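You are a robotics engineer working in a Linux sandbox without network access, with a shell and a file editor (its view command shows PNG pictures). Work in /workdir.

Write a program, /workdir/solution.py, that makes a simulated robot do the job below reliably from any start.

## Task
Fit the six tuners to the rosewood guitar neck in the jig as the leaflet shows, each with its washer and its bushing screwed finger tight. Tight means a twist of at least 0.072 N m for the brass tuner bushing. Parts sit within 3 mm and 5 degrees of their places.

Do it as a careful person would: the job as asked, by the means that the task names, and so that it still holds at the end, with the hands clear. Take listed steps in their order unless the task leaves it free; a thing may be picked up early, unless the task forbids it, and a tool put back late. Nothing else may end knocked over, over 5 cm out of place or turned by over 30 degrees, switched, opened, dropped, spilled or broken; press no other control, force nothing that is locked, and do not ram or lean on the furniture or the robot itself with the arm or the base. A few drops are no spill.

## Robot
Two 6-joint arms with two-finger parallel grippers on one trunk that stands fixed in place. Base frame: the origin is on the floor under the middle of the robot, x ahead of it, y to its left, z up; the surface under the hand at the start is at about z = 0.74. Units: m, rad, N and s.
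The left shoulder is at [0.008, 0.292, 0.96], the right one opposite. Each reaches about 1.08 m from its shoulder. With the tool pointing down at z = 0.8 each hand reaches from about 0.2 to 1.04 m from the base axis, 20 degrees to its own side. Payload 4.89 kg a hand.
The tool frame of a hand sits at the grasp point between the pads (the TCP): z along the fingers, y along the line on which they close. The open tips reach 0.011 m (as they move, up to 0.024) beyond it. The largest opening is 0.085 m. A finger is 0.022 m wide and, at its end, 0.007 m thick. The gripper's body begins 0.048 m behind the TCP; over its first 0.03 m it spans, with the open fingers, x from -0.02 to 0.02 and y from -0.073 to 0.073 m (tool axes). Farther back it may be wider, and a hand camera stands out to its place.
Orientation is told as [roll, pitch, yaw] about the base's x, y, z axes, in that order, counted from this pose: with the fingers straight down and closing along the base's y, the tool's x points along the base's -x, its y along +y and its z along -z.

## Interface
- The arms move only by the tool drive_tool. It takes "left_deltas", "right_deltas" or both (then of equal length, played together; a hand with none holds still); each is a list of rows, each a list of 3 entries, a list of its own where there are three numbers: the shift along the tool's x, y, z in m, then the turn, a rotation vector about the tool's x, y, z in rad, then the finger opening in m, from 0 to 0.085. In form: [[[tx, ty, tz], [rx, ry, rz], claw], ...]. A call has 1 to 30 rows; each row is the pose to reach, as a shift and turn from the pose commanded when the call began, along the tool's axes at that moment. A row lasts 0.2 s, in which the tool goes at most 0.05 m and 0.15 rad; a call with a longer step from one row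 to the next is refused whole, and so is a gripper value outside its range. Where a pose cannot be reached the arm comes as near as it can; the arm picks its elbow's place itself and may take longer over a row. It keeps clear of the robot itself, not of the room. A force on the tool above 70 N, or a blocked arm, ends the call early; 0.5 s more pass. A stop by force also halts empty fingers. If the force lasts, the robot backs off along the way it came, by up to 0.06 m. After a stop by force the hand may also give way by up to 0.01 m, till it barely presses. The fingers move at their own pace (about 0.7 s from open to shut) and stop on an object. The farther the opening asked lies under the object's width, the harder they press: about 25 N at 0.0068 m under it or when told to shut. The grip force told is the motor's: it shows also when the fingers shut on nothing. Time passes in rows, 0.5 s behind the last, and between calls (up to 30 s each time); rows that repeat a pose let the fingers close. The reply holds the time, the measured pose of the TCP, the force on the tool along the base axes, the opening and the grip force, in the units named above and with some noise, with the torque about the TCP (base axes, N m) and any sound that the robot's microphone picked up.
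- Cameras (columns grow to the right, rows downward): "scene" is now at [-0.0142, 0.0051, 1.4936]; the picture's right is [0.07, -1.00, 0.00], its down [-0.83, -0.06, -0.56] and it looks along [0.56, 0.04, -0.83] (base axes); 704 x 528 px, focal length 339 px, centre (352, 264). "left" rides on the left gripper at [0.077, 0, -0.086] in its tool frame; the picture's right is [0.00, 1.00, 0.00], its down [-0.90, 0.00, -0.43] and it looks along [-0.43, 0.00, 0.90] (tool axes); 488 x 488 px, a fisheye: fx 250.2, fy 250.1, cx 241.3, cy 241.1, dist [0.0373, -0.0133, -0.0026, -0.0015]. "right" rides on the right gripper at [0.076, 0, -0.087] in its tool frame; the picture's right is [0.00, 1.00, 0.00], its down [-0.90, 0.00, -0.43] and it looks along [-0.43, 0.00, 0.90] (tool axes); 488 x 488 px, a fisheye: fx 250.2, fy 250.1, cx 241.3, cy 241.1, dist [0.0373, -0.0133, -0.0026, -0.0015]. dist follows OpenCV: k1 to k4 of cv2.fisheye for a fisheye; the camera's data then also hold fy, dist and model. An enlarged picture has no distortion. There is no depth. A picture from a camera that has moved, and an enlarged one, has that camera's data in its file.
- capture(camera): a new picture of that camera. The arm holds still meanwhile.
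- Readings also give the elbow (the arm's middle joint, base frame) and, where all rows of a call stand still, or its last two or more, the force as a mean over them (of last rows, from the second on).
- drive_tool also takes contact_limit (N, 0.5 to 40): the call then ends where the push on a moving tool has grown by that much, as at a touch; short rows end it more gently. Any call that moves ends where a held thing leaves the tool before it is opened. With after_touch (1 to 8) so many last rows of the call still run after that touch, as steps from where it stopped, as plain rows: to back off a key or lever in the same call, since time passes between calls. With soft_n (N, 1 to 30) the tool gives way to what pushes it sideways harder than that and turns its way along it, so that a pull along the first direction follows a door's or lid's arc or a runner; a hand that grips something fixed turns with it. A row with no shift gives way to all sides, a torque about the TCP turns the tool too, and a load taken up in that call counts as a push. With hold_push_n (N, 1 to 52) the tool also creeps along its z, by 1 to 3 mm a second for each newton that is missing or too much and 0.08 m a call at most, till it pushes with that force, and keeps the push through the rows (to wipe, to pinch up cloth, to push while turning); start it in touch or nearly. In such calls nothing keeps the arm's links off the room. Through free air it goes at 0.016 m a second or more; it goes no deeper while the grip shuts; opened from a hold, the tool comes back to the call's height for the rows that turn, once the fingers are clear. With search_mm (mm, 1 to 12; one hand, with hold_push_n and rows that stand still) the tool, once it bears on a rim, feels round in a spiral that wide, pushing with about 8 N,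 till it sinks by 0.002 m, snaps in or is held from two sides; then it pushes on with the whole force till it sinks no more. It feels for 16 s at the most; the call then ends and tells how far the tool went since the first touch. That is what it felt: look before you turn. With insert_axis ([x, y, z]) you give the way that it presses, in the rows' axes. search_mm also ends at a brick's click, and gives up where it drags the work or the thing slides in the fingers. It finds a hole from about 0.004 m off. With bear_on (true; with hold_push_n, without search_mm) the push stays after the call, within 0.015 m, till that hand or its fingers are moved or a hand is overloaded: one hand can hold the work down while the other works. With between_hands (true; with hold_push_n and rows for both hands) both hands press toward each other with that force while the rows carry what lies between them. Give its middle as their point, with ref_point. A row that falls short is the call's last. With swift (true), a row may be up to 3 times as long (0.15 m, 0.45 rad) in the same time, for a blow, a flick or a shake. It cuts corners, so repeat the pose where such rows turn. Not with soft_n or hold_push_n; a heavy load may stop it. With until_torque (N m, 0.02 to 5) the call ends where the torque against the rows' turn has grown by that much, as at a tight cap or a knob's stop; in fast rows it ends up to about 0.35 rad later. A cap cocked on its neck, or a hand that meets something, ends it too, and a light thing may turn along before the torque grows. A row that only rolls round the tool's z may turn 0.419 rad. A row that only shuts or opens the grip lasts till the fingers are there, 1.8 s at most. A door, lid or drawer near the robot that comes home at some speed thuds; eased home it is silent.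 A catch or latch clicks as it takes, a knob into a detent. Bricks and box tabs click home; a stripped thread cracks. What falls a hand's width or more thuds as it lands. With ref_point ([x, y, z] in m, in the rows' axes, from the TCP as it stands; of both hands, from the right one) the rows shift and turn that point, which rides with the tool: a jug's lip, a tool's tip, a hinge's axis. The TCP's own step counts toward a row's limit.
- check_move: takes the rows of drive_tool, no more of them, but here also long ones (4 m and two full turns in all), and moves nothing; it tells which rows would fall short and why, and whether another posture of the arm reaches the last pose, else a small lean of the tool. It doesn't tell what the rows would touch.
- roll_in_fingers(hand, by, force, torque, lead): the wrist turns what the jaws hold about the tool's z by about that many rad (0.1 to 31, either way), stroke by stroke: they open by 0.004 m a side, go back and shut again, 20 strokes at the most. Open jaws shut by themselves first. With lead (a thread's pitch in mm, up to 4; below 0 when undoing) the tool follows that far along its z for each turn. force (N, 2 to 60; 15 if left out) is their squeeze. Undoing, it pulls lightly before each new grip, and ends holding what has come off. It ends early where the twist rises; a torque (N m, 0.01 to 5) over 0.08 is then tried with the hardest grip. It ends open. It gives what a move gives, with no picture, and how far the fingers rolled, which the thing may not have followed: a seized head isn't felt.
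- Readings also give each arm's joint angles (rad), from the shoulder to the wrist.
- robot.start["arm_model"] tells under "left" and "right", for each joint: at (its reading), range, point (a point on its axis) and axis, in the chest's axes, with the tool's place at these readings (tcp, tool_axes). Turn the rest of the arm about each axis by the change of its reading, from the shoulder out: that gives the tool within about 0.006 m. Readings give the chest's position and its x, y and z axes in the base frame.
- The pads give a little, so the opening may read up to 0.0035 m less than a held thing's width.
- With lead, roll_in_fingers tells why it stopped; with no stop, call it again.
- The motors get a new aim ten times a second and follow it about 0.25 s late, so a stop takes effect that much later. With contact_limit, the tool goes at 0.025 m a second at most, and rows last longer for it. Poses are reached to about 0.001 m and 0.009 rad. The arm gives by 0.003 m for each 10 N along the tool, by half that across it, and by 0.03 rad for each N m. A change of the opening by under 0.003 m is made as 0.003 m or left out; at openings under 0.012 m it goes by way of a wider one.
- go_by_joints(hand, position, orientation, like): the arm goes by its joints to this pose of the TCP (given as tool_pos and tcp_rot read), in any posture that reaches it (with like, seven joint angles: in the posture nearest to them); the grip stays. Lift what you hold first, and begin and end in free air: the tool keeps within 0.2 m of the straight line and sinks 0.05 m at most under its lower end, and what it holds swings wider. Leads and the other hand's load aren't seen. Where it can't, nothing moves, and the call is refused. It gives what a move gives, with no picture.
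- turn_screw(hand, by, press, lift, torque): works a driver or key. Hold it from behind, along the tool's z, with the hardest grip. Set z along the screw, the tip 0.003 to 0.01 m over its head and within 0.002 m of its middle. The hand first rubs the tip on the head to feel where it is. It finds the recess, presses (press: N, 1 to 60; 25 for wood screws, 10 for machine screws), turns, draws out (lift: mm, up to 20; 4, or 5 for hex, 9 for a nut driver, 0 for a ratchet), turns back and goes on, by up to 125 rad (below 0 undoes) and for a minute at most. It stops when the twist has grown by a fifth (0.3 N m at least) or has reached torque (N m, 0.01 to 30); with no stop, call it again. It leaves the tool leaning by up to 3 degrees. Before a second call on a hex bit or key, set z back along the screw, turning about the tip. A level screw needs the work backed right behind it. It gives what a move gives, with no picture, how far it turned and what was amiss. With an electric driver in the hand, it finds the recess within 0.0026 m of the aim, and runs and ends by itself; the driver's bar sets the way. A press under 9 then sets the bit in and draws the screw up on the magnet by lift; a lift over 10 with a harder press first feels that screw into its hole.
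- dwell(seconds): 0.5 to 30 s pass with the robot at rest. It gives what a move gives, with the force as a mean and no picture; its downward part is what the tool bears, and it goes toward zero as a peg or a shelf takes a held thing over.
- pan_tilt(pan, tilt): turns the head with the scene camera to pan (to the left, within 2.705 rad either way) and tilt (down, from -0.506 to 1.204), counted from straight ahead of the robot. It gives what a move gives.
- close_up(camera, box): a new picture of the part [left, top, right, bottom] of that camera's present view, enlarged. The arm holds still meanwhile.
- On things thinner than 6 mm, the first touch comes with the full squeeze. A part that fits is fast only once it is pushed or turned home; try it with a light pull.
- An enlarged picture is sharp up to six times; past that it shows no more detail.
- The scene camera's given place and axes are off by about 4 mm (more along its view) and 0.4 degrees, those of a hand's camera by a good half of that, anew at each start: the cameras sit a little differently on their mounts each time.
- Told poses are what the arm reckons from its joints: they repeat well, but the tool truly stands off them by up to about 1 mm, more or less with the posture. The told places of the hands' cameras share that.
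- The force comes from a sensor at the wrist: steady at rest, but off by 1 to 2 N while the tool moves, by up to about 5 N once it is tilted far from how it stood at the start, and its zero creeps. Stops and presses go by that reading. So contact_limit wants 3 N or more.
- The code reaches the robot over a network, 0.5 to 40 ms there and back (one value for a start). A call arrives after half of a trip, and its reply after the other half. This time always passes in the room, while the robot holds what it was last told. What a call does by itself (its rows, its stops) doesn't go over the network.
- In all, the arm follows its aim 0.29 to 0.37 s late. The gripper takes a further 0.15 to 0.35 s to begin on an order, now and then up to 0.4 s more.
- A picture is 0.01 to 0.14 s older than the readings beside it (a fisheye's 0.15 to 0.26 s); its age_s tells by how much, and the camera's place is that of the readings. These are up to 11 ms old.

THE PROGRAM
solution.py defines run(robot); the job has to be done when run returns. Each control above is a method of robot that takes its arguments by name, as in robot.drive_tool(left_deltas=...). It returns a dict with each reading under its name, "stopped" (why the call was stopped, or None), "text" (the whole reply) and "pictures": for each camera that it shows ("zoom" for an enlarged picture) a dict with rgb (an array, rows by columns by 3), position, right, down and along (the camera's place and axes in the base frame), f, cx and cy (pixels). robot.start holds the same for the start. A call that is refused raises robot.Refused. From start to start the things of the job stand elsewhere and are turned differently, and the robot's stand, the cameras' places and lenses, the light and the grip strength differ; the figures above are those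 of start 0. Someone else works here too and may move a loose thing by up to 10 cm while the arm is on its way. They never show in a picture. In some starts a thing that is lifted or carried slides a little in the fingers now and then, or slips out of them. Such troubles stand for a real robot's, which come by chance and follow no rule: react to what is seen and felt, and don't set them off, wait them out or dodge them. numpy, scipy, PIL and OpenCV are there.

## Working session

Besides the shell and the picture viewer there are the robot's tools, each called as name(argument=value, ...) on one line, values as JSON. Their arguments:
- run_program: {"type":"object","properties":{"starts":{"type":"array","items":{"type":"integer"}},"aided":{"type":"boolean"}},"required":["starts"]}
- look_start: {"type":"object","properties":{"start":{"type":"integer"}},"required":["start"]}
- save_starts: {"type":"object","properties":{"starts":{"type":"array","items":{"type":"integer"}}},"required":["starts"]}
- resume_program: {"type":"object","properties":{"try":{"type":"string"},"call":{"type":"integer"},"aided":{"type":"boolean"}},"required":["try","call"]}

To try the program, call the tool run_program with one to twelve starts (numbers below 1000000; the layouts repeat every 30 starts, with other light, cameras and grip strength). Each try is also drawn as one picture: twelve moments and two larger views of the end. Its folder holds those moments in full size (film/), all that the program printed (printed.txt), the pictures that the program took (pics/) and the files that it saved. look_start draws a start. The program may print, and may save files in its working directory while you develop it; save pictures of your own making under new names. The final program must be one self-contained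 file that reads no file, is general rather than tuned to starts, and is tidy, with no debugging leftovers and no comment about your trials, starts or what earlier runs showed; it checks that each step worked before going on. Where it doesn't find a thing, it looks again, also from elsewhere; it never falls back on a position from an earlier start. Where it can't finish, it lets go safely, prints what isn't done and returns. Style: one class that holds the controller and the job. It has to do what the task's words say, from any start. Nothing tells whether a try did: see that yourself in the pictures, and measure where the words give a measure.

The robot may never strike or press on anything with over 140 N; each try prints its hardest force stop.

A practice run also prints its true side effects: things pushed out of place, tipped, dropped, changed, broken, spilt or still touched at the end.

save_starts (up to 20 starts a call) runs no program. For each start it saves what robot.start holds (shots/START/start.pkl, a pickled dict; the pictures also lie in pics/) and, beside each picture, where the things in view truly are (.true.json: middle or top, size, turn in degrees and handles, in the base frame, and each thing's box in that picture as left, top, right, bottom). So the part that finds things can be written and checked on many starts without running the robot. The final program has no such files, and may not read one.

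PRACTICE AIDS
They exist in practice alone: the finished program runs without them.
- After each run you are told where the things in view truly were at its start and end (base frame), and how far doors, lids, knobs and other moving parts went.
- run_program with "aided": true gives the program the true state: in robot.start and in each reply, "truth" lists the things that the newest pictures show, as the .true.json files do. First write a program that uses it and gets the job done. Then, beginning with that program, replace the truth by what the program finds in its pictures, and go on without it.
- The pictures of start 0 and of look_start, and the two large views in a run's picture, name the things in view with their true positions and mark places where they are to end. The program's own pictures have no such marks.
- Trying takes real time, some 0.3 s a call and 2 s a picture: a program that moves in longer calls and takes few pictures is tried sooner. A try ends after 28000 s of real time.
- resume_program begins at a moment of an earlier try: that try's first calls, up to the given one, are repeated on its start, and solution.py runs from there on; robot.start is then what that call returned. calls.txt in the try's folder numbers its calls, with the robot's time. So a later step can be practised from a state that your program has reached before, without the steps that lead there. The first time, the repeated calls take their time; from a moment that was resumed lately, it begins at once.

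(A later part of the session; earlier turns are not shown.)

```bash
cd /workdir && ls && wc -l src/*.py && cat src/00_head.py src/10_geometry.py src/20_vision.py
```

```text
build.py
cal1.py
cal2.py
cal3.py
dev.py
devtail.py
dm.py
dv.py
e.py
lib0.py
lint.py
mont.py
mount0.npy
pics
runs
shots
solution.py
src
start0
strip.py
summ.py
t.py
t2.py
tr.sh
v
x.py
   21 src/00_head.py
   67 src/10_geometry.py
  212 src/20_vision.py
  184 src/30_parts.py
  192 src/50_control.py
   70 src/55_setup.py
  136 src/60_handling.py
   39 src/65_tuners.py
   50 src/70_neck.py
   26 src/75_washers.py
  100 src/80_bushings.py
   32 src/85_job.py
    4 src/90_run.py
 1133 total
from types import SimpleNamespace

import cv2
import numpy as np
from scipy.ndimage import gaussian_filter1d, map_coordinates
from scipy.spatial.transform import Rotation

MM = 0.001
DEG = np.pi / 180
UP = np.array([0.0, 0.0, 1.0])
LEFT, RIGHT = "left", "right"

FINGERS_DOWN = np.diag([-1.0, 1.0, -1.0])
TIP_REACH = np.array([[0, 12, 20, 30, 40, 60, 85], [24.1, 24.5, 24.3, 23.5, 22.4, 18.8, 10.9]]) * MM
TIP = 24.3 * MM * UP
WIDE = 85 * MM
WRIST_RANGE = 2.93
WRIST_OFFSET = 0.133
TABLE = 0.74
MOUNT_SPREAD = [3 * MM] * 3 + [0.3 * DEG] * 3
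MOUNT_REACHES = np.array([7, 5, 4, 3, 2, 1, 0.6, 0.4, 0.4]) * MM
# ---------------------------------------------------------------- geometry

def turn(yaw=0.0, pitch=0.0, roll=0.0):
    return Rotation.from_euler("ZYX", [yaw, pitch, roll]).as_matrix()


def tool_axes(pose):
    """Axes of a tool pose [x, y, z, yaw, pitch, roll]; a positive pitch raises the camera."""
    return turn(*pose[3:]) @ FINGERS_DOWN


def rotation(vector):
    return Rotation.from_rotvec(vector).as_matrix()


def make_pose(position, axes, near_yaw):
    yaw, pitch, roll = Rotation.from_matrix(axes @ FINGERS_DOWN).as_euler("ZYX")
    return np.array([*position, near_yaw + wrap(yaw - near_yaw), pitch, roll])


def pose_for(point, target, yaw, pitch=0.0):
    """The tool pose that puts a point of the tool's frame on the target."""
    return np.array([*(target - turn(yaw, pitch) @ FINGERS_DOWN @ point), yaw, pitch, 0.0])


def raised(pose, height):
    return pose + height * np.array([0, 0, 1, 0, 0, 0])


def yaw_of(axes):
    return np.arctan2(axes[1, 0], axes[0, 0])


def wrap(angle):
    return (angle + np.pi) % (2 * np.pi) - np.pi


def heading(yaw):
    return np.array([np.cos(yaw), np.sin(yaw), 0.0])


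def tip_reach(opening):
    """How far the fingertips stand out beyond the TCP."""
    return float(np.interp(opening, *TIP_REACH))


def ring(radius, z, corners=24):
    a = np.arange(corners) * 2 * np.pi / corners
    return np.stack([radius * np.cos(a), radius * np.sin(a), np.full(corners, z)], 1)


def slab(length, width, rounding, heights, centre=(0.0, 0.0)):
    """Corner points of a rounded rectangle at each of the heights."""
    a = np.radians([q * 90 + d for q in range(4) for d in (1, 30, 60, 89)])
    x = np.sign(np.cos(a)) * (length / 2 - rounding) + rounding * np.cos(a) + centre[0]
    y = np.sign(np.sin(a)) * (width / 2 - rounding) + rounding * np.sin(a) + centre[1]
    return np.vstack([np.stack([x, y, np.full(len(a), z)], 1) for z in heights])


def block(x, y, z):
    return np.array([[a, b, c] for a in x for b in y for c in z], float)


def placed(parts, position, axes):
    return [part @ axes.T + position for part in parts]


# ---------------------------------------------------------------- vision

def camera_axes(picture):
    u, _, v = np.linalg.svd(np.array([picture[k] for k in ("right", "down", "along")], float).T)
    return u @ v


def make_view(picture):
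    return SimpleNamespace(
        rgb=np.asarray(picture["rgb"]), f=picture["f"], centre=np.array([picture["cx"], picture["cy"]], float),
        position=np.array(picture["position"], float), axes=camera_axes(picture), hand=[])


def mounted(view, mount):
    """The view of a hand's camera, set in its place on the tool."""
    position, axes = view.tool
    return SimpleNamespace(**{**vars(view), "position": position + axes @ mount[:3],
                              "axes": axes @ Rotation.from_rotvec(mount[3:]).as_matrix()})


def fisheye_pixels(lens, rays):
    off_axis = np.hypot(rays[..., :1], rays[..., 1:2]) + 1e-9
    angle = np.arctan2(off_axis, rays[..., 2:])
    bent = angle * (1 + sum(k * angle ** (2 * n + 2) for n, k in enumerate(lens["dist"])))
    return rays[..., :2] / off_axis * bent * [lens["f"], lens["fy"]] + [lens["cx"], lens["cy"]]


def project(view, points):
    q = (np.asarray(points) - view.position) @ view.axes
    return view.f * q[..., :2] / np.maximum(q[..., 2:], 1e-3) + view.centre - 0.5


def on_plane(view, pixels, z):
    q = (np.asarray(pixels, float) + 0.5 - view.centre) / view.f
    rays = np.concatenate([q, np.ones_like(q[..., :1])], -1) @ view.axes.T
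    return view.position + rays * (z - view.position[2]) / rays[..., 2:]


def plan_view(view, image, centre, half, step):
    """The image redrawn on the level plane through centre (rows along x, columns along y),
    and the place of each of its pixels."""
    nx, ny = (np.broadcast_to(half, 2) / step).astype(int)
    x, y = np.meshgrid(np.arange(-nx, nx + 1) * step, np.arange(-ny, ny + 1) * step, indexing="ij")
    grid = np.stack([x, y, np.zeros_like(x)], -1) + centre
    uv = project(view, grid).astype(np.float32)
    return cv2.remap(image, uv[..., 0], uv[..., 1], cv2.INTER_LINEAR), grid


def colours(view, blur=0.8):
    """Log ratios of red and of blue to green, and the smoothed picture."""
    rgb = cv2.GaussianBlur(view.rgb.astype(np.float32), (0, 0), blur) + 5
    return np.log(rgb[..., 0] / rgb[..., 1]), np.log(rgb[..., 2] / rgb[..., 1]), rgb


def ramp(value, low, high):
    return np.clip((value - low) / (high - low), 0, 1).astype(np.float32)


def greyness(view):
    red, blue, _ = colours(view)
    return ramp(np.hypot(red - 0.01, 0.7 * (blue + 0.03)), 0.24, 0.08)


def silveriness(view):
    """Greyness without the haze that glare spreads round a shiny thing."""
    grey, light = greyness(view), colours(view, 0.6)[2].mean(-1)
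    return grey * ramp(light / (cv2.dilate(light * grey, np.ones((13, 13), np.uint8)) + 1), 0.35, 0.8)


def greenness(view):
    red, blue, _ = colours(view, 1.2)
    return ramp(red, -0.04, -0.16) * ramp(blue, 0.08, -0.02) * ramp(blue, -0.6, -0.45)


def brassiness(view):
    """Deep yellow, with the glaring faces that adjoin it."""
    red, blue, rgb = colours(view)
    brass = ramp(blue + 0.5 * np.maximum(red, 0), -0.35, -0.75) * ramp(red, 0.75, 0.55)
    both = np.minimum(brass + ramp(rgb[..., 1], 215, 250) * ramp(red, 0.2, 0.1), 1)
    patches = cv2.connectedComponents((both > 0.3).astype(np.uint8))[1]
    share = np.bincount(patches.ravel(), brass.ravel()) / np.bincount(patches.ravel())
    return np.where(share[patches] > 0.15, both, brass)


def paintedness(view):
    rgb = colours(view)[2]
    paint = rgb[..., 0] - 2 * rgb[..., 1] + rgb[..., 2]
    return ramp(paint, 0, max(np.percentile(paint, 97), 30))


def woodiness(view):
    red, blue, _ = colours(view)
    return ramp(red - blue, 0.15, 0.45) * (1 - darkness(view))


def darkness(view):
    light = colours(view)[2].mean(-1)
    return ramp(light / np.percentile(light, 85), 0.7, 0.15)


def inside(polygon, pixels):
    """Depth of the pixels in a convex polygon that cv2.convexHull has ordered."""
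    side = np.roll(polygon, -1, 0) - polygon
    inward = np.stack([-side[:, 1], side[:, 0]], 1) / (np.linalg.norm(side, axis=1)[:, None] + 1e-9)
    return (pixels @ inward.T - (polygon * inward).sum(1)).min(1)


def outline(view, parts, hiding, spacing=5.0):
    """Samples on the visible outline of convex parts: the two corners that each lies between,
    its share of the way from the first to the second, and its outward normal."""
    corners = [project(view, part) for part in parts + hiding]
    hulls = [cv2.convexHull(c.astype(np.float32), returnPoints=False)[:, 0] for c in corners]
    samples, offset = [], 0
    for k, (uv, hull) in enumerate(zip(corners[:len(parts)], hulls)):
        after = np.roll(hull, -1)
        side = uv[after] - uv[hull]
        length = np.linalg.norm(side, axis=1) + 1e-9
        way = np.linspace(0, length.sum(), int(np.clip(length.sum() / spacing, 12, 120)), endpoint=False)
        n = np.searchsorted(np.cumsum(length), way, side="right")
        share = (way - np.cumsum(length)[n] + length[n]) / length[n]
        pixels = uv[hull[n]] + side[n] * share[:, None]
        seen = np.ones(len(n), bool)
        for j in range(len(corners)):
            if j != k:
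                seen &= inside(corners[j][hulls[j]], pixels) < -2
        normal = np.stack([side[n, 1], -side[n, 0]], 1) / length[n, None]
        samples.append([a[seen] for a in (hull[n] + offset, after[n] + offset, share, normal)])
        offset += len(uv)
    return [np.concatenate(column) for column in zip(*samples)]


def find_edges(image, pixels, normals, reach):
    """Offset along each normal at which the image falls most steeply, and that fall."""
    way = np.arange(-reach - 3, reach + 3.01, 0.5)
    spots = pixels[:, None] + way[None, :, None] * normals[:, None]
    profile = map_coordinates(image, [spots[..., 1], spots[..., 0]], order=1, cval=np.nan)
    fall = -gaussian_filter1d(profile, 2, axis=1, order=1)[:, 5:-5] * 8
    in_picture = np.isfinite(profile[:, len(way) // 2])
    fall, way = np.nan_to_num(fall), way[5:-5]
    best = (fall * (1 - 0.4 * (way / reach) ** 2))[:, 1:-1].argmax(1) + 1
    before, peak, after = (fall[np.arange(len(best)), best + d] for d in (-1, 0, 1))
    fine = np.clip(0.5 * (before - after) / np.minimum(before - 2 * peak + after, -1e-9), -1, 1)
    return way[best] + 0.5 * fine, peak, in_picture


def fit_outlines(images, scene, guess, spread, reaches, contrast=0.12):
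    """Fit parameters so that modelled outlines lie on the edges of the images.

    scene(parameters) gives for each image its view, the convex parts that stand out in it and
    the parts that may hide them. spread is how far each parameter may be off its guess, and
    reaches are the search widths of the rounds in metres. Returns the parameters and, for each
    image, the share of the outline that was found in place."""
    guess, spread = np.array(guess, float), np.array(spread, float)
    x, shares = guess.copy(), []

    def sampled(parameters, samples):
        spots = []
        for (view, parts, _), (first, second, share, _) in zip(scene(parameters), samples):
            uv = project(view, np.vstack(parts))
            spots.append(uv[first] + (uv[second] - uv[first]) * share[:, None])
        return spots

    for reach in reaches:
        sights = scene(x)
        samples = [outline(*sight) for sight in sights]
        spots = sampled(x, samples)
        offsets, weights, shares = [], [], []
        for image, (view, parts, _), sample, pixels in zip(images, sights, samples, spots):
            scale = view.f / max((np.vstack(parts).mean(0) - view.position) @ view.axes[:, 2], 0.02)
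            width = max(2.5, reach * scale)
            offset, fall, in_picture = find_edges(image, pixels, sample[3], width)
            offsets.append(offset)
            weights.append(np.where(fall > contrast, 1 / (0.3 * width), 0))
            hits = (fall > contrast) & (abs(offset) < max(1.5, 0.0004 * scale))
            shares.append(hits.sum() / max(in_picture.sum(), 0.5 * len(hits), 1))
        offsets, weights = np.concatenate(offsets), np.concatenate(weights)
        normals, spots = np.vstack([s[3] for s in samples]), np.vstack(spots)
        slopes = np.stack([((np.vstack(sampled(x + 0.01 * step, samples)) - spots) * normals).sum(1) * 100
                           for step in np.diag(spread)], 1)
        change = np.zeros(len(x))
        for _ in range(8):
            w = weights ** 2 / (1 + (weights * (offsets - slopes @ change)) ** 2) ** 2
            change = np.linalg.solve(slopes.T @ (slopes * w[:, None]) + np.eye(len(x)),
                                     slopes.T @ (w * offsets) + (guess - x) / spread)
        x = x + change * spread
    return x, shares


def find_circles(view, centre, radii, half):
    """The middle of level, concentric edges of these radii near centre, be they bright or dark."""
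    step = 0.05 * MM
    light = np.sqrt(colours(view, 0.6)[2])
    plan, grid = plan_view(view, light, centre, half + max(radii) + step, step)
    slopes = np.gradient(cv2.GaussianBlur(plan, (0, 0), 1.5), axis=(0, 1))
    votes, margin = 0, int(max(radii) / step)
    for way in ring(1, 0, 48)[:, :2]:
        along = np.linalg.norm(way[0] * slopes[0] + way[1] * slopes[1], axis=-1)
        across = np.linalg.norm(way[1] * slopes[0] - way[0] * slopes[1], axis=-1)
        edge = np.sqrt(np.maximum(along - across, 0))
        votes = votes + sum(np.roll(edge, -np.round(way * radius / step).astype(int), (0, 1)) for radius in radii)
    votes = cv2.GaussianBlur(votes, (0, 0), 1.5)[margin:-margin, margin:-margin]
    return grid[margin:-margin, margin:-margin][np.unravel_index(votes.argmax(), votes.shape)]


def silhouette(view, parts):
    mask = np.zeros(view.rgb.shape[:2], np.uint8)
    for part in parts:
        hull = cv2.convexHull(np.clip(project(view, part), -2000, 2000).astype(np.float32))
        cv2.fillConvexPoly(mask, np.round(hull * 16).astype(np.int32), 1, cv2.LINE_8, 4)
    return mask
```

```bash
cd /workdir && cat src/30_parts.py src/50_control.py
```

```text
def find_shapes(view, kinds, centre, half):
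    """Things of the kinds that stand near centre, at its height, by template matching; best first."""
    lift, step = kinds[0].height * UP, kinds[0].grain
    slant = (centre - view.position) / (centre - view.position)[2]
    size = int((1.2 * max(np.linalg.norm(np.vstack(k.solid), axis=1).max() for k in kinds) + 2 * MM) / step)
    plan, grid = plan_view(view, kinds[0].tint(view), centre + lift, np.add(half, size * step), step)
    grid = grid[size:-size, size:-size]
    trials = [(kind, yaw) for kind in kinds for yaw in kind.yaws]
    score, choice = np.full(grid.shape[:2], -1.0), np.zeros(grid.shape[:2], int)
    for k, (kind, yaw) in enumerate(trials):
        shape = np.zeros((2 * size + 1, 2 * size + 1), np.uint8)
        for part in placed(kind.solid, -lift, turn(yaw)):
            corners = (part - part[:, 2:] * slant)[:, 1::-1] / step + size
            cv2.fillConvexPoly(shape, cv2.convexHull(np.round(corners * 16).astype(np.int32)), 1, cv2.LINE_8, 4)
        rim = cv2.dilate(shape, np.ones((3, 3), np.uint8), iterations=max(int(2 * MM / step), 2, size // 8))
        pattern = np.where(shape, 1 / shape.sum(), -1.0 * rim / (rim.sum() - shape.sum()))
        result = cv2.matchTemplate(plan, pattern.astype(np.float32), cv2.TM_CCORR)
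        choice[result > score] = k
        score = np.maximum(score, result)
    things = []
    while score.max() > kinds[0].least:
        best = np.unravel_index(score.argmax(), score.shape)
        kind, yaw = trials[choice[best]]
        things.append(make_thing(kind, grid[best] - lift, turn(yaw), score[best]))
        score[np.linalg.norm(grid - grid[best], axis=-1) < kind.spacing] = -1
    return things


def refine(thing, views, spread, reaches, frame=np.eye(3)):
    """The thing fitted to its outlines in the views. spread is how far it may be shifted (mm) and turned
    (degrees) along the frame's axes; its score becomes the least share of outline found in a view."""
    kind = thing.kind
    groups = [(parts, sign) for parts, sign in ((kind.edged, 1), (kind.holes, -1)) if parts]

    def moved(x):
        return thing.position + frame @ x[:3], rotation(frame @ x[3:]) @ thing.axes

    def scene(x):
        pose = moved(x)
        return [(view, placed(parts, *pose), placed(kind.plain, *pose) + view.hand)
                for view in views for parts, _ in groups]

    images = [sign * tint for tint in map(kind.tint, views) for _, sign in groups]
    spread = np.maximum(spread, 1e-3) * np.repeat([MM, DEG], 3)
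    x, shares = fit_outlines(images, scene, np.zeros(6), spread, np.array(reaches) * MM)
    return make_thing(kind, *moved(x), np.reshape(shares, (len(views), -1)).mean(1).min())


def crossing(first, second):
    """Where a thing is that two views, each paired with its match, have found in an assumed plane."""
    lift = first[1].kind.height * UP
    across, sums = np.eye(3) * 1e-3, first[1].position * 1e-3
    for view, thing in (first, second):
        ray = thing.position + lift - view.position
        flat = np.eye(3) - np.outer(ray, ray) / (ray @ ray)
        across, sums = across + flat, sums + flat @ thing.position
    return np.linalg.solve(across, sums)


def make_thing(kind, position, axes, score=0.0):
    return SimpleNamespace(kind=kind, position=position, axes=axes, score=score)


def is_among(thing, kinds):
    return any(thing.kind is kind for kind in kinds)


def point_of(thing, point):
    return thing.position + thing.axes @ point


# ---------------------------------------------------------------- the parts

def finger_pads(opening):
    face = slab(22 * MM, 37.5 * MM, 3.7 * MM, [0], (0, tip_reach(opening) - 18.75 * MM))[:, [0, 2, 1]]
    return [np.vstack([face + [0, side * (opening / 2 + back), 0] for back in (0, 6.5 * MM)]) for side in (-1, 1)]


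def finger_links(opening):
    tip = tip_reach(opening) * UP
    backs = [block((-13, 13), (5 * side, 20 * side), (-30, 3)) * MM + [0, side * opening / 2, 0] for side in (-1, 1)]
    return [part + tip for part in backs + [block((-13, 13), (-60, 60), (-45, -36)) * MM]]


def make_kind(name, tint, edged=(), holes=(), plain=(), solid=None, rest=0.0, least=0.5, **search):
    """What a sort of thing looks like. In the image that tint makes, its edged parts are bright, its
    holes are dark and its plain parts only hide. Its solid parts make the template, which is sought
    at the given yaws and grain in the plane at its height; two such things lie spacing apart, and
    rest above the mat when they are loose."""
    return SimpleNamespace(name=name, tint=tint, edged=list(edged), holes=list(holes), plain=list(plain),
                           solid=solid or [*edged, *plain], rest=rest, least=least, **search)


def tuner_kind(name, side):
    """A tuner with its origin under the middle of its body and its key toward -x."""
    body = slab(20.8 * MM, 19.9 * MM, 0.8 * MM, [10.1 * MM])
    key = slab(14 * MM, 18 * MM, 5 * MM, [5.9 * MM, 10.7 * MM], (-25.3 * MM, -4 * MM * side))
    shaft = slab(10 * MM, 4 * MM, 0.5 * MM, [7 * MM, 9 * MM], (-14.5 * MM, -4 * MM * side))
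    foot = np.array([1.5 * MM, 2 * MM * side, 0])
    post = np.vstack([ring(3 * MM, 10 * MM), ring(3 * MM, 38 * MM)]) + foot
    return make_kind(name, greyness, [body, key], plain=[shaft, post], foot=foot,
                     height=10 * MM, spacing=26 * MM, grain=MM, yaws=np.arange(0, 360, 8) * DEG)


BASS = tuner_kind("bass tuner", 1)
TREBLE = tuner_kind("treble tuner", -1)

PLATE_HEIGHT = 28.4 * MM
POCKET_DEPTH = 4 * MM
POCKETS = [np.array([25.5 * row, 44.0 * place, 0]) * MM for row in (-1, 1) for place in (-1, 0, 1)]
PLATE = make_kind(
    "jig", paintedness, holes=[slab(21.8 * MM, 20.9 * MM, 0.7 * MM, [0], pocket[:2]) for pocket in POCKETS],
    height=0, least=0.35, spacing=0.1, grain=2 * MM, yaws=np.arange(-30, 31, 2) * DEG,
    solid=[block(x, (-68, 68), [0]) * MM for x in ((-40, -36.5), (-14.5, 14.5), (36.5, 40))]
    + [block((-40, 40), y, [0]) * MM for y in ((-68, -54.5), (-33.5, -10.5), (10.5, 33.5), (54.5, 68))])

HOLES = [np.array([24.0 * row, 44.0 * place, 0]) * MM for row in (-1, 1) for place in (-1, 0, 1)]
NECK = make_kind("neck", darkness, [ring(5 * MM, 0) + hole for hole in HOLES], rest=40 * MM,
                 height=0, spacing=0.1, grain=MM, yaws=np.arange(-30, 31, 2) * DEG)
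NECK_SEAT = np.array([0, 2, 20.6]) * MM
NECK_GRIPS = {LEFT: (-105 * MM, 43.5 * MM), RIGHT: (-435 * MM, 52.5 * MM)}
NECK_TILES = [(0.13, 0), (0.13, 0.18), (0.13, -0.18), (-0.1, 0)]

POST_HEIGHT = 14 * MM
POST = np.vstack([ring(3 * MM, -3 * MM), ring(3 * MM, POST_HEIGHT)])
SEAT = make_kind("hole", woodiness, holes=[ring(5 * MM, 0)], plain=[POST])

WASHER_TOP = 1.6 * MM
WASHER = make_kind(
    "washer", silveriness, [ring(7.68 * MM, WASHER_TOP)], [ring(4.53 * MM, WASHER_TOP)], rest=8 * MM,
    solid=[np.vstack([np.roll(ring(r * MM, WASHER_TOP), k, 0)[:2] for r in (4.5, 7.7)]) for k in range(24)],
    height=WASHER_TOP, spacing=10 * MM, grain=0.5 * MM, yaws=[0.0])
FRONT_TILES = [(-0.12, -0.29), (-0.12, -0.07), (-0.12, -0.51)]

HEAD_HEIGHT = 5 * MM
THREAD_LENGTH = 9 * MM
BUSHING = [np.vstack([ring(6.93 * MM, z, 6) for z in (0, HEAD_HEIGHT)]) @ turn(30 * DEG),
           np.vstack([ring(4 * MM, z) for z in (-THREAD_LENGTH, 0)])]


def bushing_kind(name, tipped, yaws):
    """A bushing at rest, with its origin on the ground under its head. Its axis, from the thread to
    the head, is tipped from upright toward +x by so many degrees."""
    axes = turn(0, tipped * DEG)
    middle = axes @ UP * HEAD_HEIGHT / 2
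    shoulder = -middle * [1, 1, 0] - np.vstack(placed(BUSHING, 0, axes))[:, 2].min() * UP
    return make_kind(name, brassiness, placed(BUSHING, shoulder, axes), head=shoulder + middle, frame=axes,
                     height=6 * MM, spacing=13 * MM, least=0.3, grain=0.5 * MM, yaws=np.arange(*yaws) * DEG)


FLAT = bushing_kind("bushing", 90, (0, 360, 10))
TILTED = bushing_kind("tilted bushing", 77.5, (0, 360, 10))
UPRIGHT = bushing_kind("upright bushing", 0, (0, 60, 10))
UPENDED = bushing_kind("upended bushing", 180, (0, 60, 10))
LYING, STANDING = [FLAT, TILTED], [UPRIGHT, UPENDED]
BUSHINGS = LYING + STANDING
HELD = make_kind("held bushing", brassiness, [BUSHING[0] - HEAD_HEIGHT / 2 * UP])

FAMILIES = {kind.name: family for family in ([BASS, TREBLE], [NECK], [WASHER], BUSHINGS) for kind in family}
TUNER_TILES = [(-0.09, 0.15), (0.09, 0.17), (-0.09, 0.36), (0.11, 0.36), (-0.12, -0.07)]


def make_grasp(point, turned, pitch, opening, width, hover=30 * MM, at=TIP):
    """How a thing is taken: a point of it and where that is to lie at the tool, the tool's yaw against
    the thing's, its pitch, the opening before and after, and the height from which it comes down."""
    return SimpleNamespace(point=np.array(point, float), turned=turned, pitch=pitch, opening=opening, width=width,
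                           hover=hover, at=at)


def pad_corner(pitch, height):
    """The point between the pads that lies in the lower corner of leaning fingers, so high above it."""
    inset = height / (np.cos(pitch) + abs(np.sin(pitch)))
    return TIP + [np.sign(pitch) * (inset - 11 * MM), 0, -inset]


def grid_points(xs, ys, zs):
    """Points (in mm) on both fingers: across them, out from their middle plane and back from their tips."""
    return block(xs, [side * y for y in ys for side in (-1, 1)], -np.array(zs)) * MM + TIP


FINGER_POINTS = grid_points(range(-12, 13, 2), range(8, 19, 2), (0, 5, 10, 15))
LINK_POINTS = np.vstack([grid_points((-13, 0, 13), (18, 28), (24, 34)), grid_points((-19, 0, 19), (25, 48), (44, 58))])


class TunerFitter:
    """Drives the two arms and their cameras, and fits the tuners to the neck with them."""

    def __init__(self, robot):
        self.robot = robot
        self.now = robot.start
        self.base, self.lens, self.mount, self.aim, self.claw = {}, {}, {}, {}, {}
        for hand in (LEFT, RIGHT):
            self.base[hand] = np.add(self.now["chest position"], self.now["arm_model"][hand]["point"][0])
            self.aim[hand] = pose = self.pose(hand)
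            self.claw[hand] = WIDE
            self.lens[hand] = lens = self.now["pictures"][hand]
            axes = tool_axes(pose)
            self.mount[hand] = np.r_[(lens["position"] - pose[:3]) @ axes,
                                     Rotation.from_matrix(axes.T @ camera_axes(lens)).as_rotvec()]
        self.floor = TABLE + 0.01
        self.jig = None
        self.seen = []
        self.staging = None
        self.setbacks = 0
        self.dice = np.random.default_rng(0)
        self.done = []

    # ------------------------------------------------------------ moving

    def call(self, name, **arguments):
        reply = getattr(self.robot, name)(**arguments)
        if "left_tool_pos" in reply:
            self.now = reply
        return reply

    def pose(self, hand):
        """The measured pose, with the yaw counted on through half turns as the wrist stands."""
        roll, pitch, yaw = self.now[hand + "_tcp_rot"]
        joints = self.now[hand + "_joint angles"]
        wound = (joints[6] - joints[0]) * (1 if hand == LEFT else -1)
        return np.array([*self.now[hand + "_tool_pos"], wound + wrap(yaw - wound), pitch, roll])

    def width(self, hand):
        return self.now[hand + "_width"]

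    def distance(self, hand, spot):
        return np.linalg.norm((spot - self.base[hand])[:2])

    def outward(self, hand, spot):
        x, y, _ = spot - self.base[hand]
        return np.arctan2(y, x)

    def wrist_yaw(self, hand, spot, yaw, period=2 * np.pi):
        """Of the yaws a period apart, the one nearest to the middle of the wrist's range over the spot."""
        skew = np.arcsin(min(WRIST_OFFSET / self.distance(hand, spot), 0.7))
        middle = self.outward(hand, spot) + (skew if hand == LEFT else -skew)
        return middle + np.clip((yaw - middle + period / 2) % period - period / 2, -WRIST_RANGE, WRIST_RANGE)

    def rows(self, hand, poses):
        start, axes = self.aim[hand][:3], tool_axes(self.aim[hand])
        rows, last = [], np.zeros(3)
        for pose in poses:
            short = Rotation.from_matrix(axes.T @ tool_axes(pose)).as_rotvec()
            long = short * (1 - 2 * np.pi / max(np.linalg.norm(short), 1e-9))
            last = long if np.linalg.norm(long - last) < np.linalg.norm(short - last) - 1 else short
            rows.append([((pose[:3] - start) @ axes).tolist(), last.tolist(), self.claw[hand]])
        return rows

    def drive(self, goals, step=0.04, hold=0, **options):
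        """Take the hands to their goal poses along straight lines; False if something stopped them."""
        starts = {hand: self.aim[hand] for hand in goals}
        ways = {hand: goals[hand] - starts[hand] for hand in goals}
        count = int(max(max(np.linalg.norm(way[:3]) / step, abs(way[3:]).sum() / 0.14) for way in ways.values())) + 1
        shares = np.r_[np.arange(1, count + 1) / count, np.ones(hold)]
        for first in range(0, len(shares), 20):
            paths = {hand: starts[hand] + np.outer(shares[first:first + 20], ways[hand]) for hand in goals}
            deltas = {hand + "_deltas": self.rows(hand, path) for hand, path in paths.items()}
            stopped = self.call("drive_tool", **deltas, **options)["stopped"]
            for hand, path in paths.items():
                start, way, pose = starts[hand], ways[hand], self.pose(hand)
                got = (pose - start)[:3] @ way[:3] / max(way[:3] @ way[:3], 1e-9)
                self.aim[hand] = start + np.clip(got, 0, 1) * way if stopped else path[-1]
                if np.linalg.norm((pose - self.aim[hand])[:3]) > 8 * MM or abs(pose - self.aim[hand])[3:].max() > 0.05:
                    self.aim[hand], stopped = pose, True
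            if stopped:
                return False
        return True

    def move(self, hand, pose, **options):
        if not self.drive({hand: pose}, **options):
            raise RuntimeError(f"the {hand} arm was stopped on its way")

    def lift(self, hand, height, **options):
        self.move(hand, raised(self.aim[hand], height), **options)

    def route(self, hand, pose):
        """Corners of the way to a pose that stays over all that stands on the mat."""
        here, there = self.aim[hand], np.array(pose)
        if np.linalg.norm((there - here)[:2]) < 0.01 and abs(there - here)[3:].max() < 0.1:
            return [there]
        clear = self.floor + 0.11
        return ([raised(here, clear - here[2])] * int(here[2] < clear - 0.01)
                + [raised(there, clear - there[2])] * int(there[2] < clear - 0.01) + [there])

    def travel(self, hand, pose, claw=None):
        *corners, goal = self.route(hand, pose)
        for k, corner in enumerate(corners):
            if k and claw is not None:
                self.claw[hand] = claw
            self.move(hand, corner)
        if claw is not None:
            self.claw[hand] = claw
        self.move(hand, goal, hold=3)

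    def in_reach(self, hand, *poses):
        path, last = [], self.aim[hand]
        for pose in self.route(hand, poses[0]) + list(poses[1:]):
            count = int(abs(pose - last)[3:].sum() / 0.7) + 1
            path += [last + (pose - last) * (k + 1) / count for k in range(count)]
            last = pose
        return "fall short" not in self.call("check_move", **{hand + "_deltas": self.rows(hand, path)})["text"]

    def settle(self, hand, point, target):
        """Bring a point of the tool's frame onto the target. The arm moves in steps of a millimetre,
        so a slight lean makes up what is left of the way."""
        upright = tool_axes(self.aim[hand])
        lever = upright @ point
        leaned = np.zeros(3)
        for _ in range(7):
            pose = self.pose(hand)
            miss = target - pose[:3] - tool_axes(pose) @ point
            if np.linalg.norm(miss[:2]) < 0.3 * MM and abs(miss[2]) < 0.8 * MM:
                return
            steps = np.round((miss + leaned) / MM) * MM
            leaned = (miss + leaned - steps) * [1, 1, 0]
            lean = np.cross(UP, leaned) / min(lever[2], -0.02)
            self.move(hand, make_pose(self.aim[hand][:3] + steps, rotation(lean) @ upright, pose[3]), hold=2)

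    def feel_down(self, hand, depth, limit=3.0, step=1.5 * MM):
        """Go down until the hand, or what it holds, touches; False if nothing did."""
        return not self.drive({hand: raised(self.aim[hand], -depth)}, step=step, contact_limit=limit)

    def set_claw(self, openings):
        self.claw.update(openings)
        for hold in (0, 2):
            self.drive({hand: self.aim[hand] for hand in openings}, hold=hold)

    def park(self, hand, spot):
        """Put a hand up at its own side, well away from a spot."""
        rests = [np.array([x, 0.44 if hand == LEFT else -0.44, 1.08, 0, 0, 0]) for x in (0.38, 0.7)]
        rests.sort(key=lambda rest: np.linalg.norm(rest - self.aim[hand]))
        rest = max(rests, key=lambda rest: min(np.linalg.norm((rest[:3] - spot)[:2]), 0.42))
        if np.linalg.norm(self.aim[hand] - rest) > 0.02:
            self.travel(hand, rest)

    def make_room(self, hand, spot):
        self.park(RIGHT if hand == LEFT else LEFT, spot)

    # ------------------------------------------------------------ looking

    def look(self, hand, spot, radius):
        """An enlarged picture of the hand's camera that shows the spot and this much round it."""
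        pose, lens, mount = self.pose(hand), self.lens[hand], self.mount[hand]
        axes = tool_axes(pose)
        rays = ((ring(radius, 0, 8) + spot - pose[:3]) @ axes - mount[:3]) @ rotation(mount[3:])
        pixels = fisheye_pixels(lens, rays)
        size = lens["rgb"].shape[0]
        half = np.clip(np.ptp(pixels, axis=0).max() / 2, size / 12, size / 3)
        middle = np.clip((pixels.min(0) + pixels.max(0)) / 2, half, size - half)
        reply = self.call("close_up", camera=hand, box=np.r_[middle - half, middle + half].tolist())
        view = make_view(reply["pictures"]["zoom"])
        view.tool, view.opening = (pose[:3], axes), self.width(hand)
        view.hand = placed(finger_pads(view.opening) + finger_links(view.opening), *view.tool)
        return mounted(view, mount)

    def viewpoint(self, hand, spot, distance, yaw=None):
        """A pose from which the camera looks down on the spot, past the fingers. Very near the arm's
        base and very far from it the hand leans, so that it gets there."""
        lean = np.interp(self.distance(hand, spot), [0.16, 0.33, 0.72, 1.0], [25, 0, 0, -30]) * DEG
        yaw = self.outward(hand, spot) if yaw is None else yaw
        aside = 8 * DEG
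        sight = self.mount[hand][:3] + distance * np.array([-np.sin(aside), 0, np.cos(aside)])
        return pose_for(sight, spot, yaw, aside + lean * np.cos(yaw - self.outward(hand, spot)))

    def look_down(self, spot, distance, radius):
        """A picture from above, by the left hand unless the spot lies far over on the other side."""
        far = self.distance(LEFT, spot) > max(min(self.distance(RIGHT, spot) + 0.36, 0.84), self.distance(RIGHT, spot))
        for hand in (RIGHT, LEFT) if far else (LEFT, RIGHT):
            self.make_room(hand, spot)
            pose = self.viewpoint(hand, spot, distance)
            if self.in_reach(hand, pose):
                self.travel(hand, pose)
                return self.look(hand, spot, radius)
        raise LookupError("no camera gets over the spot")
```

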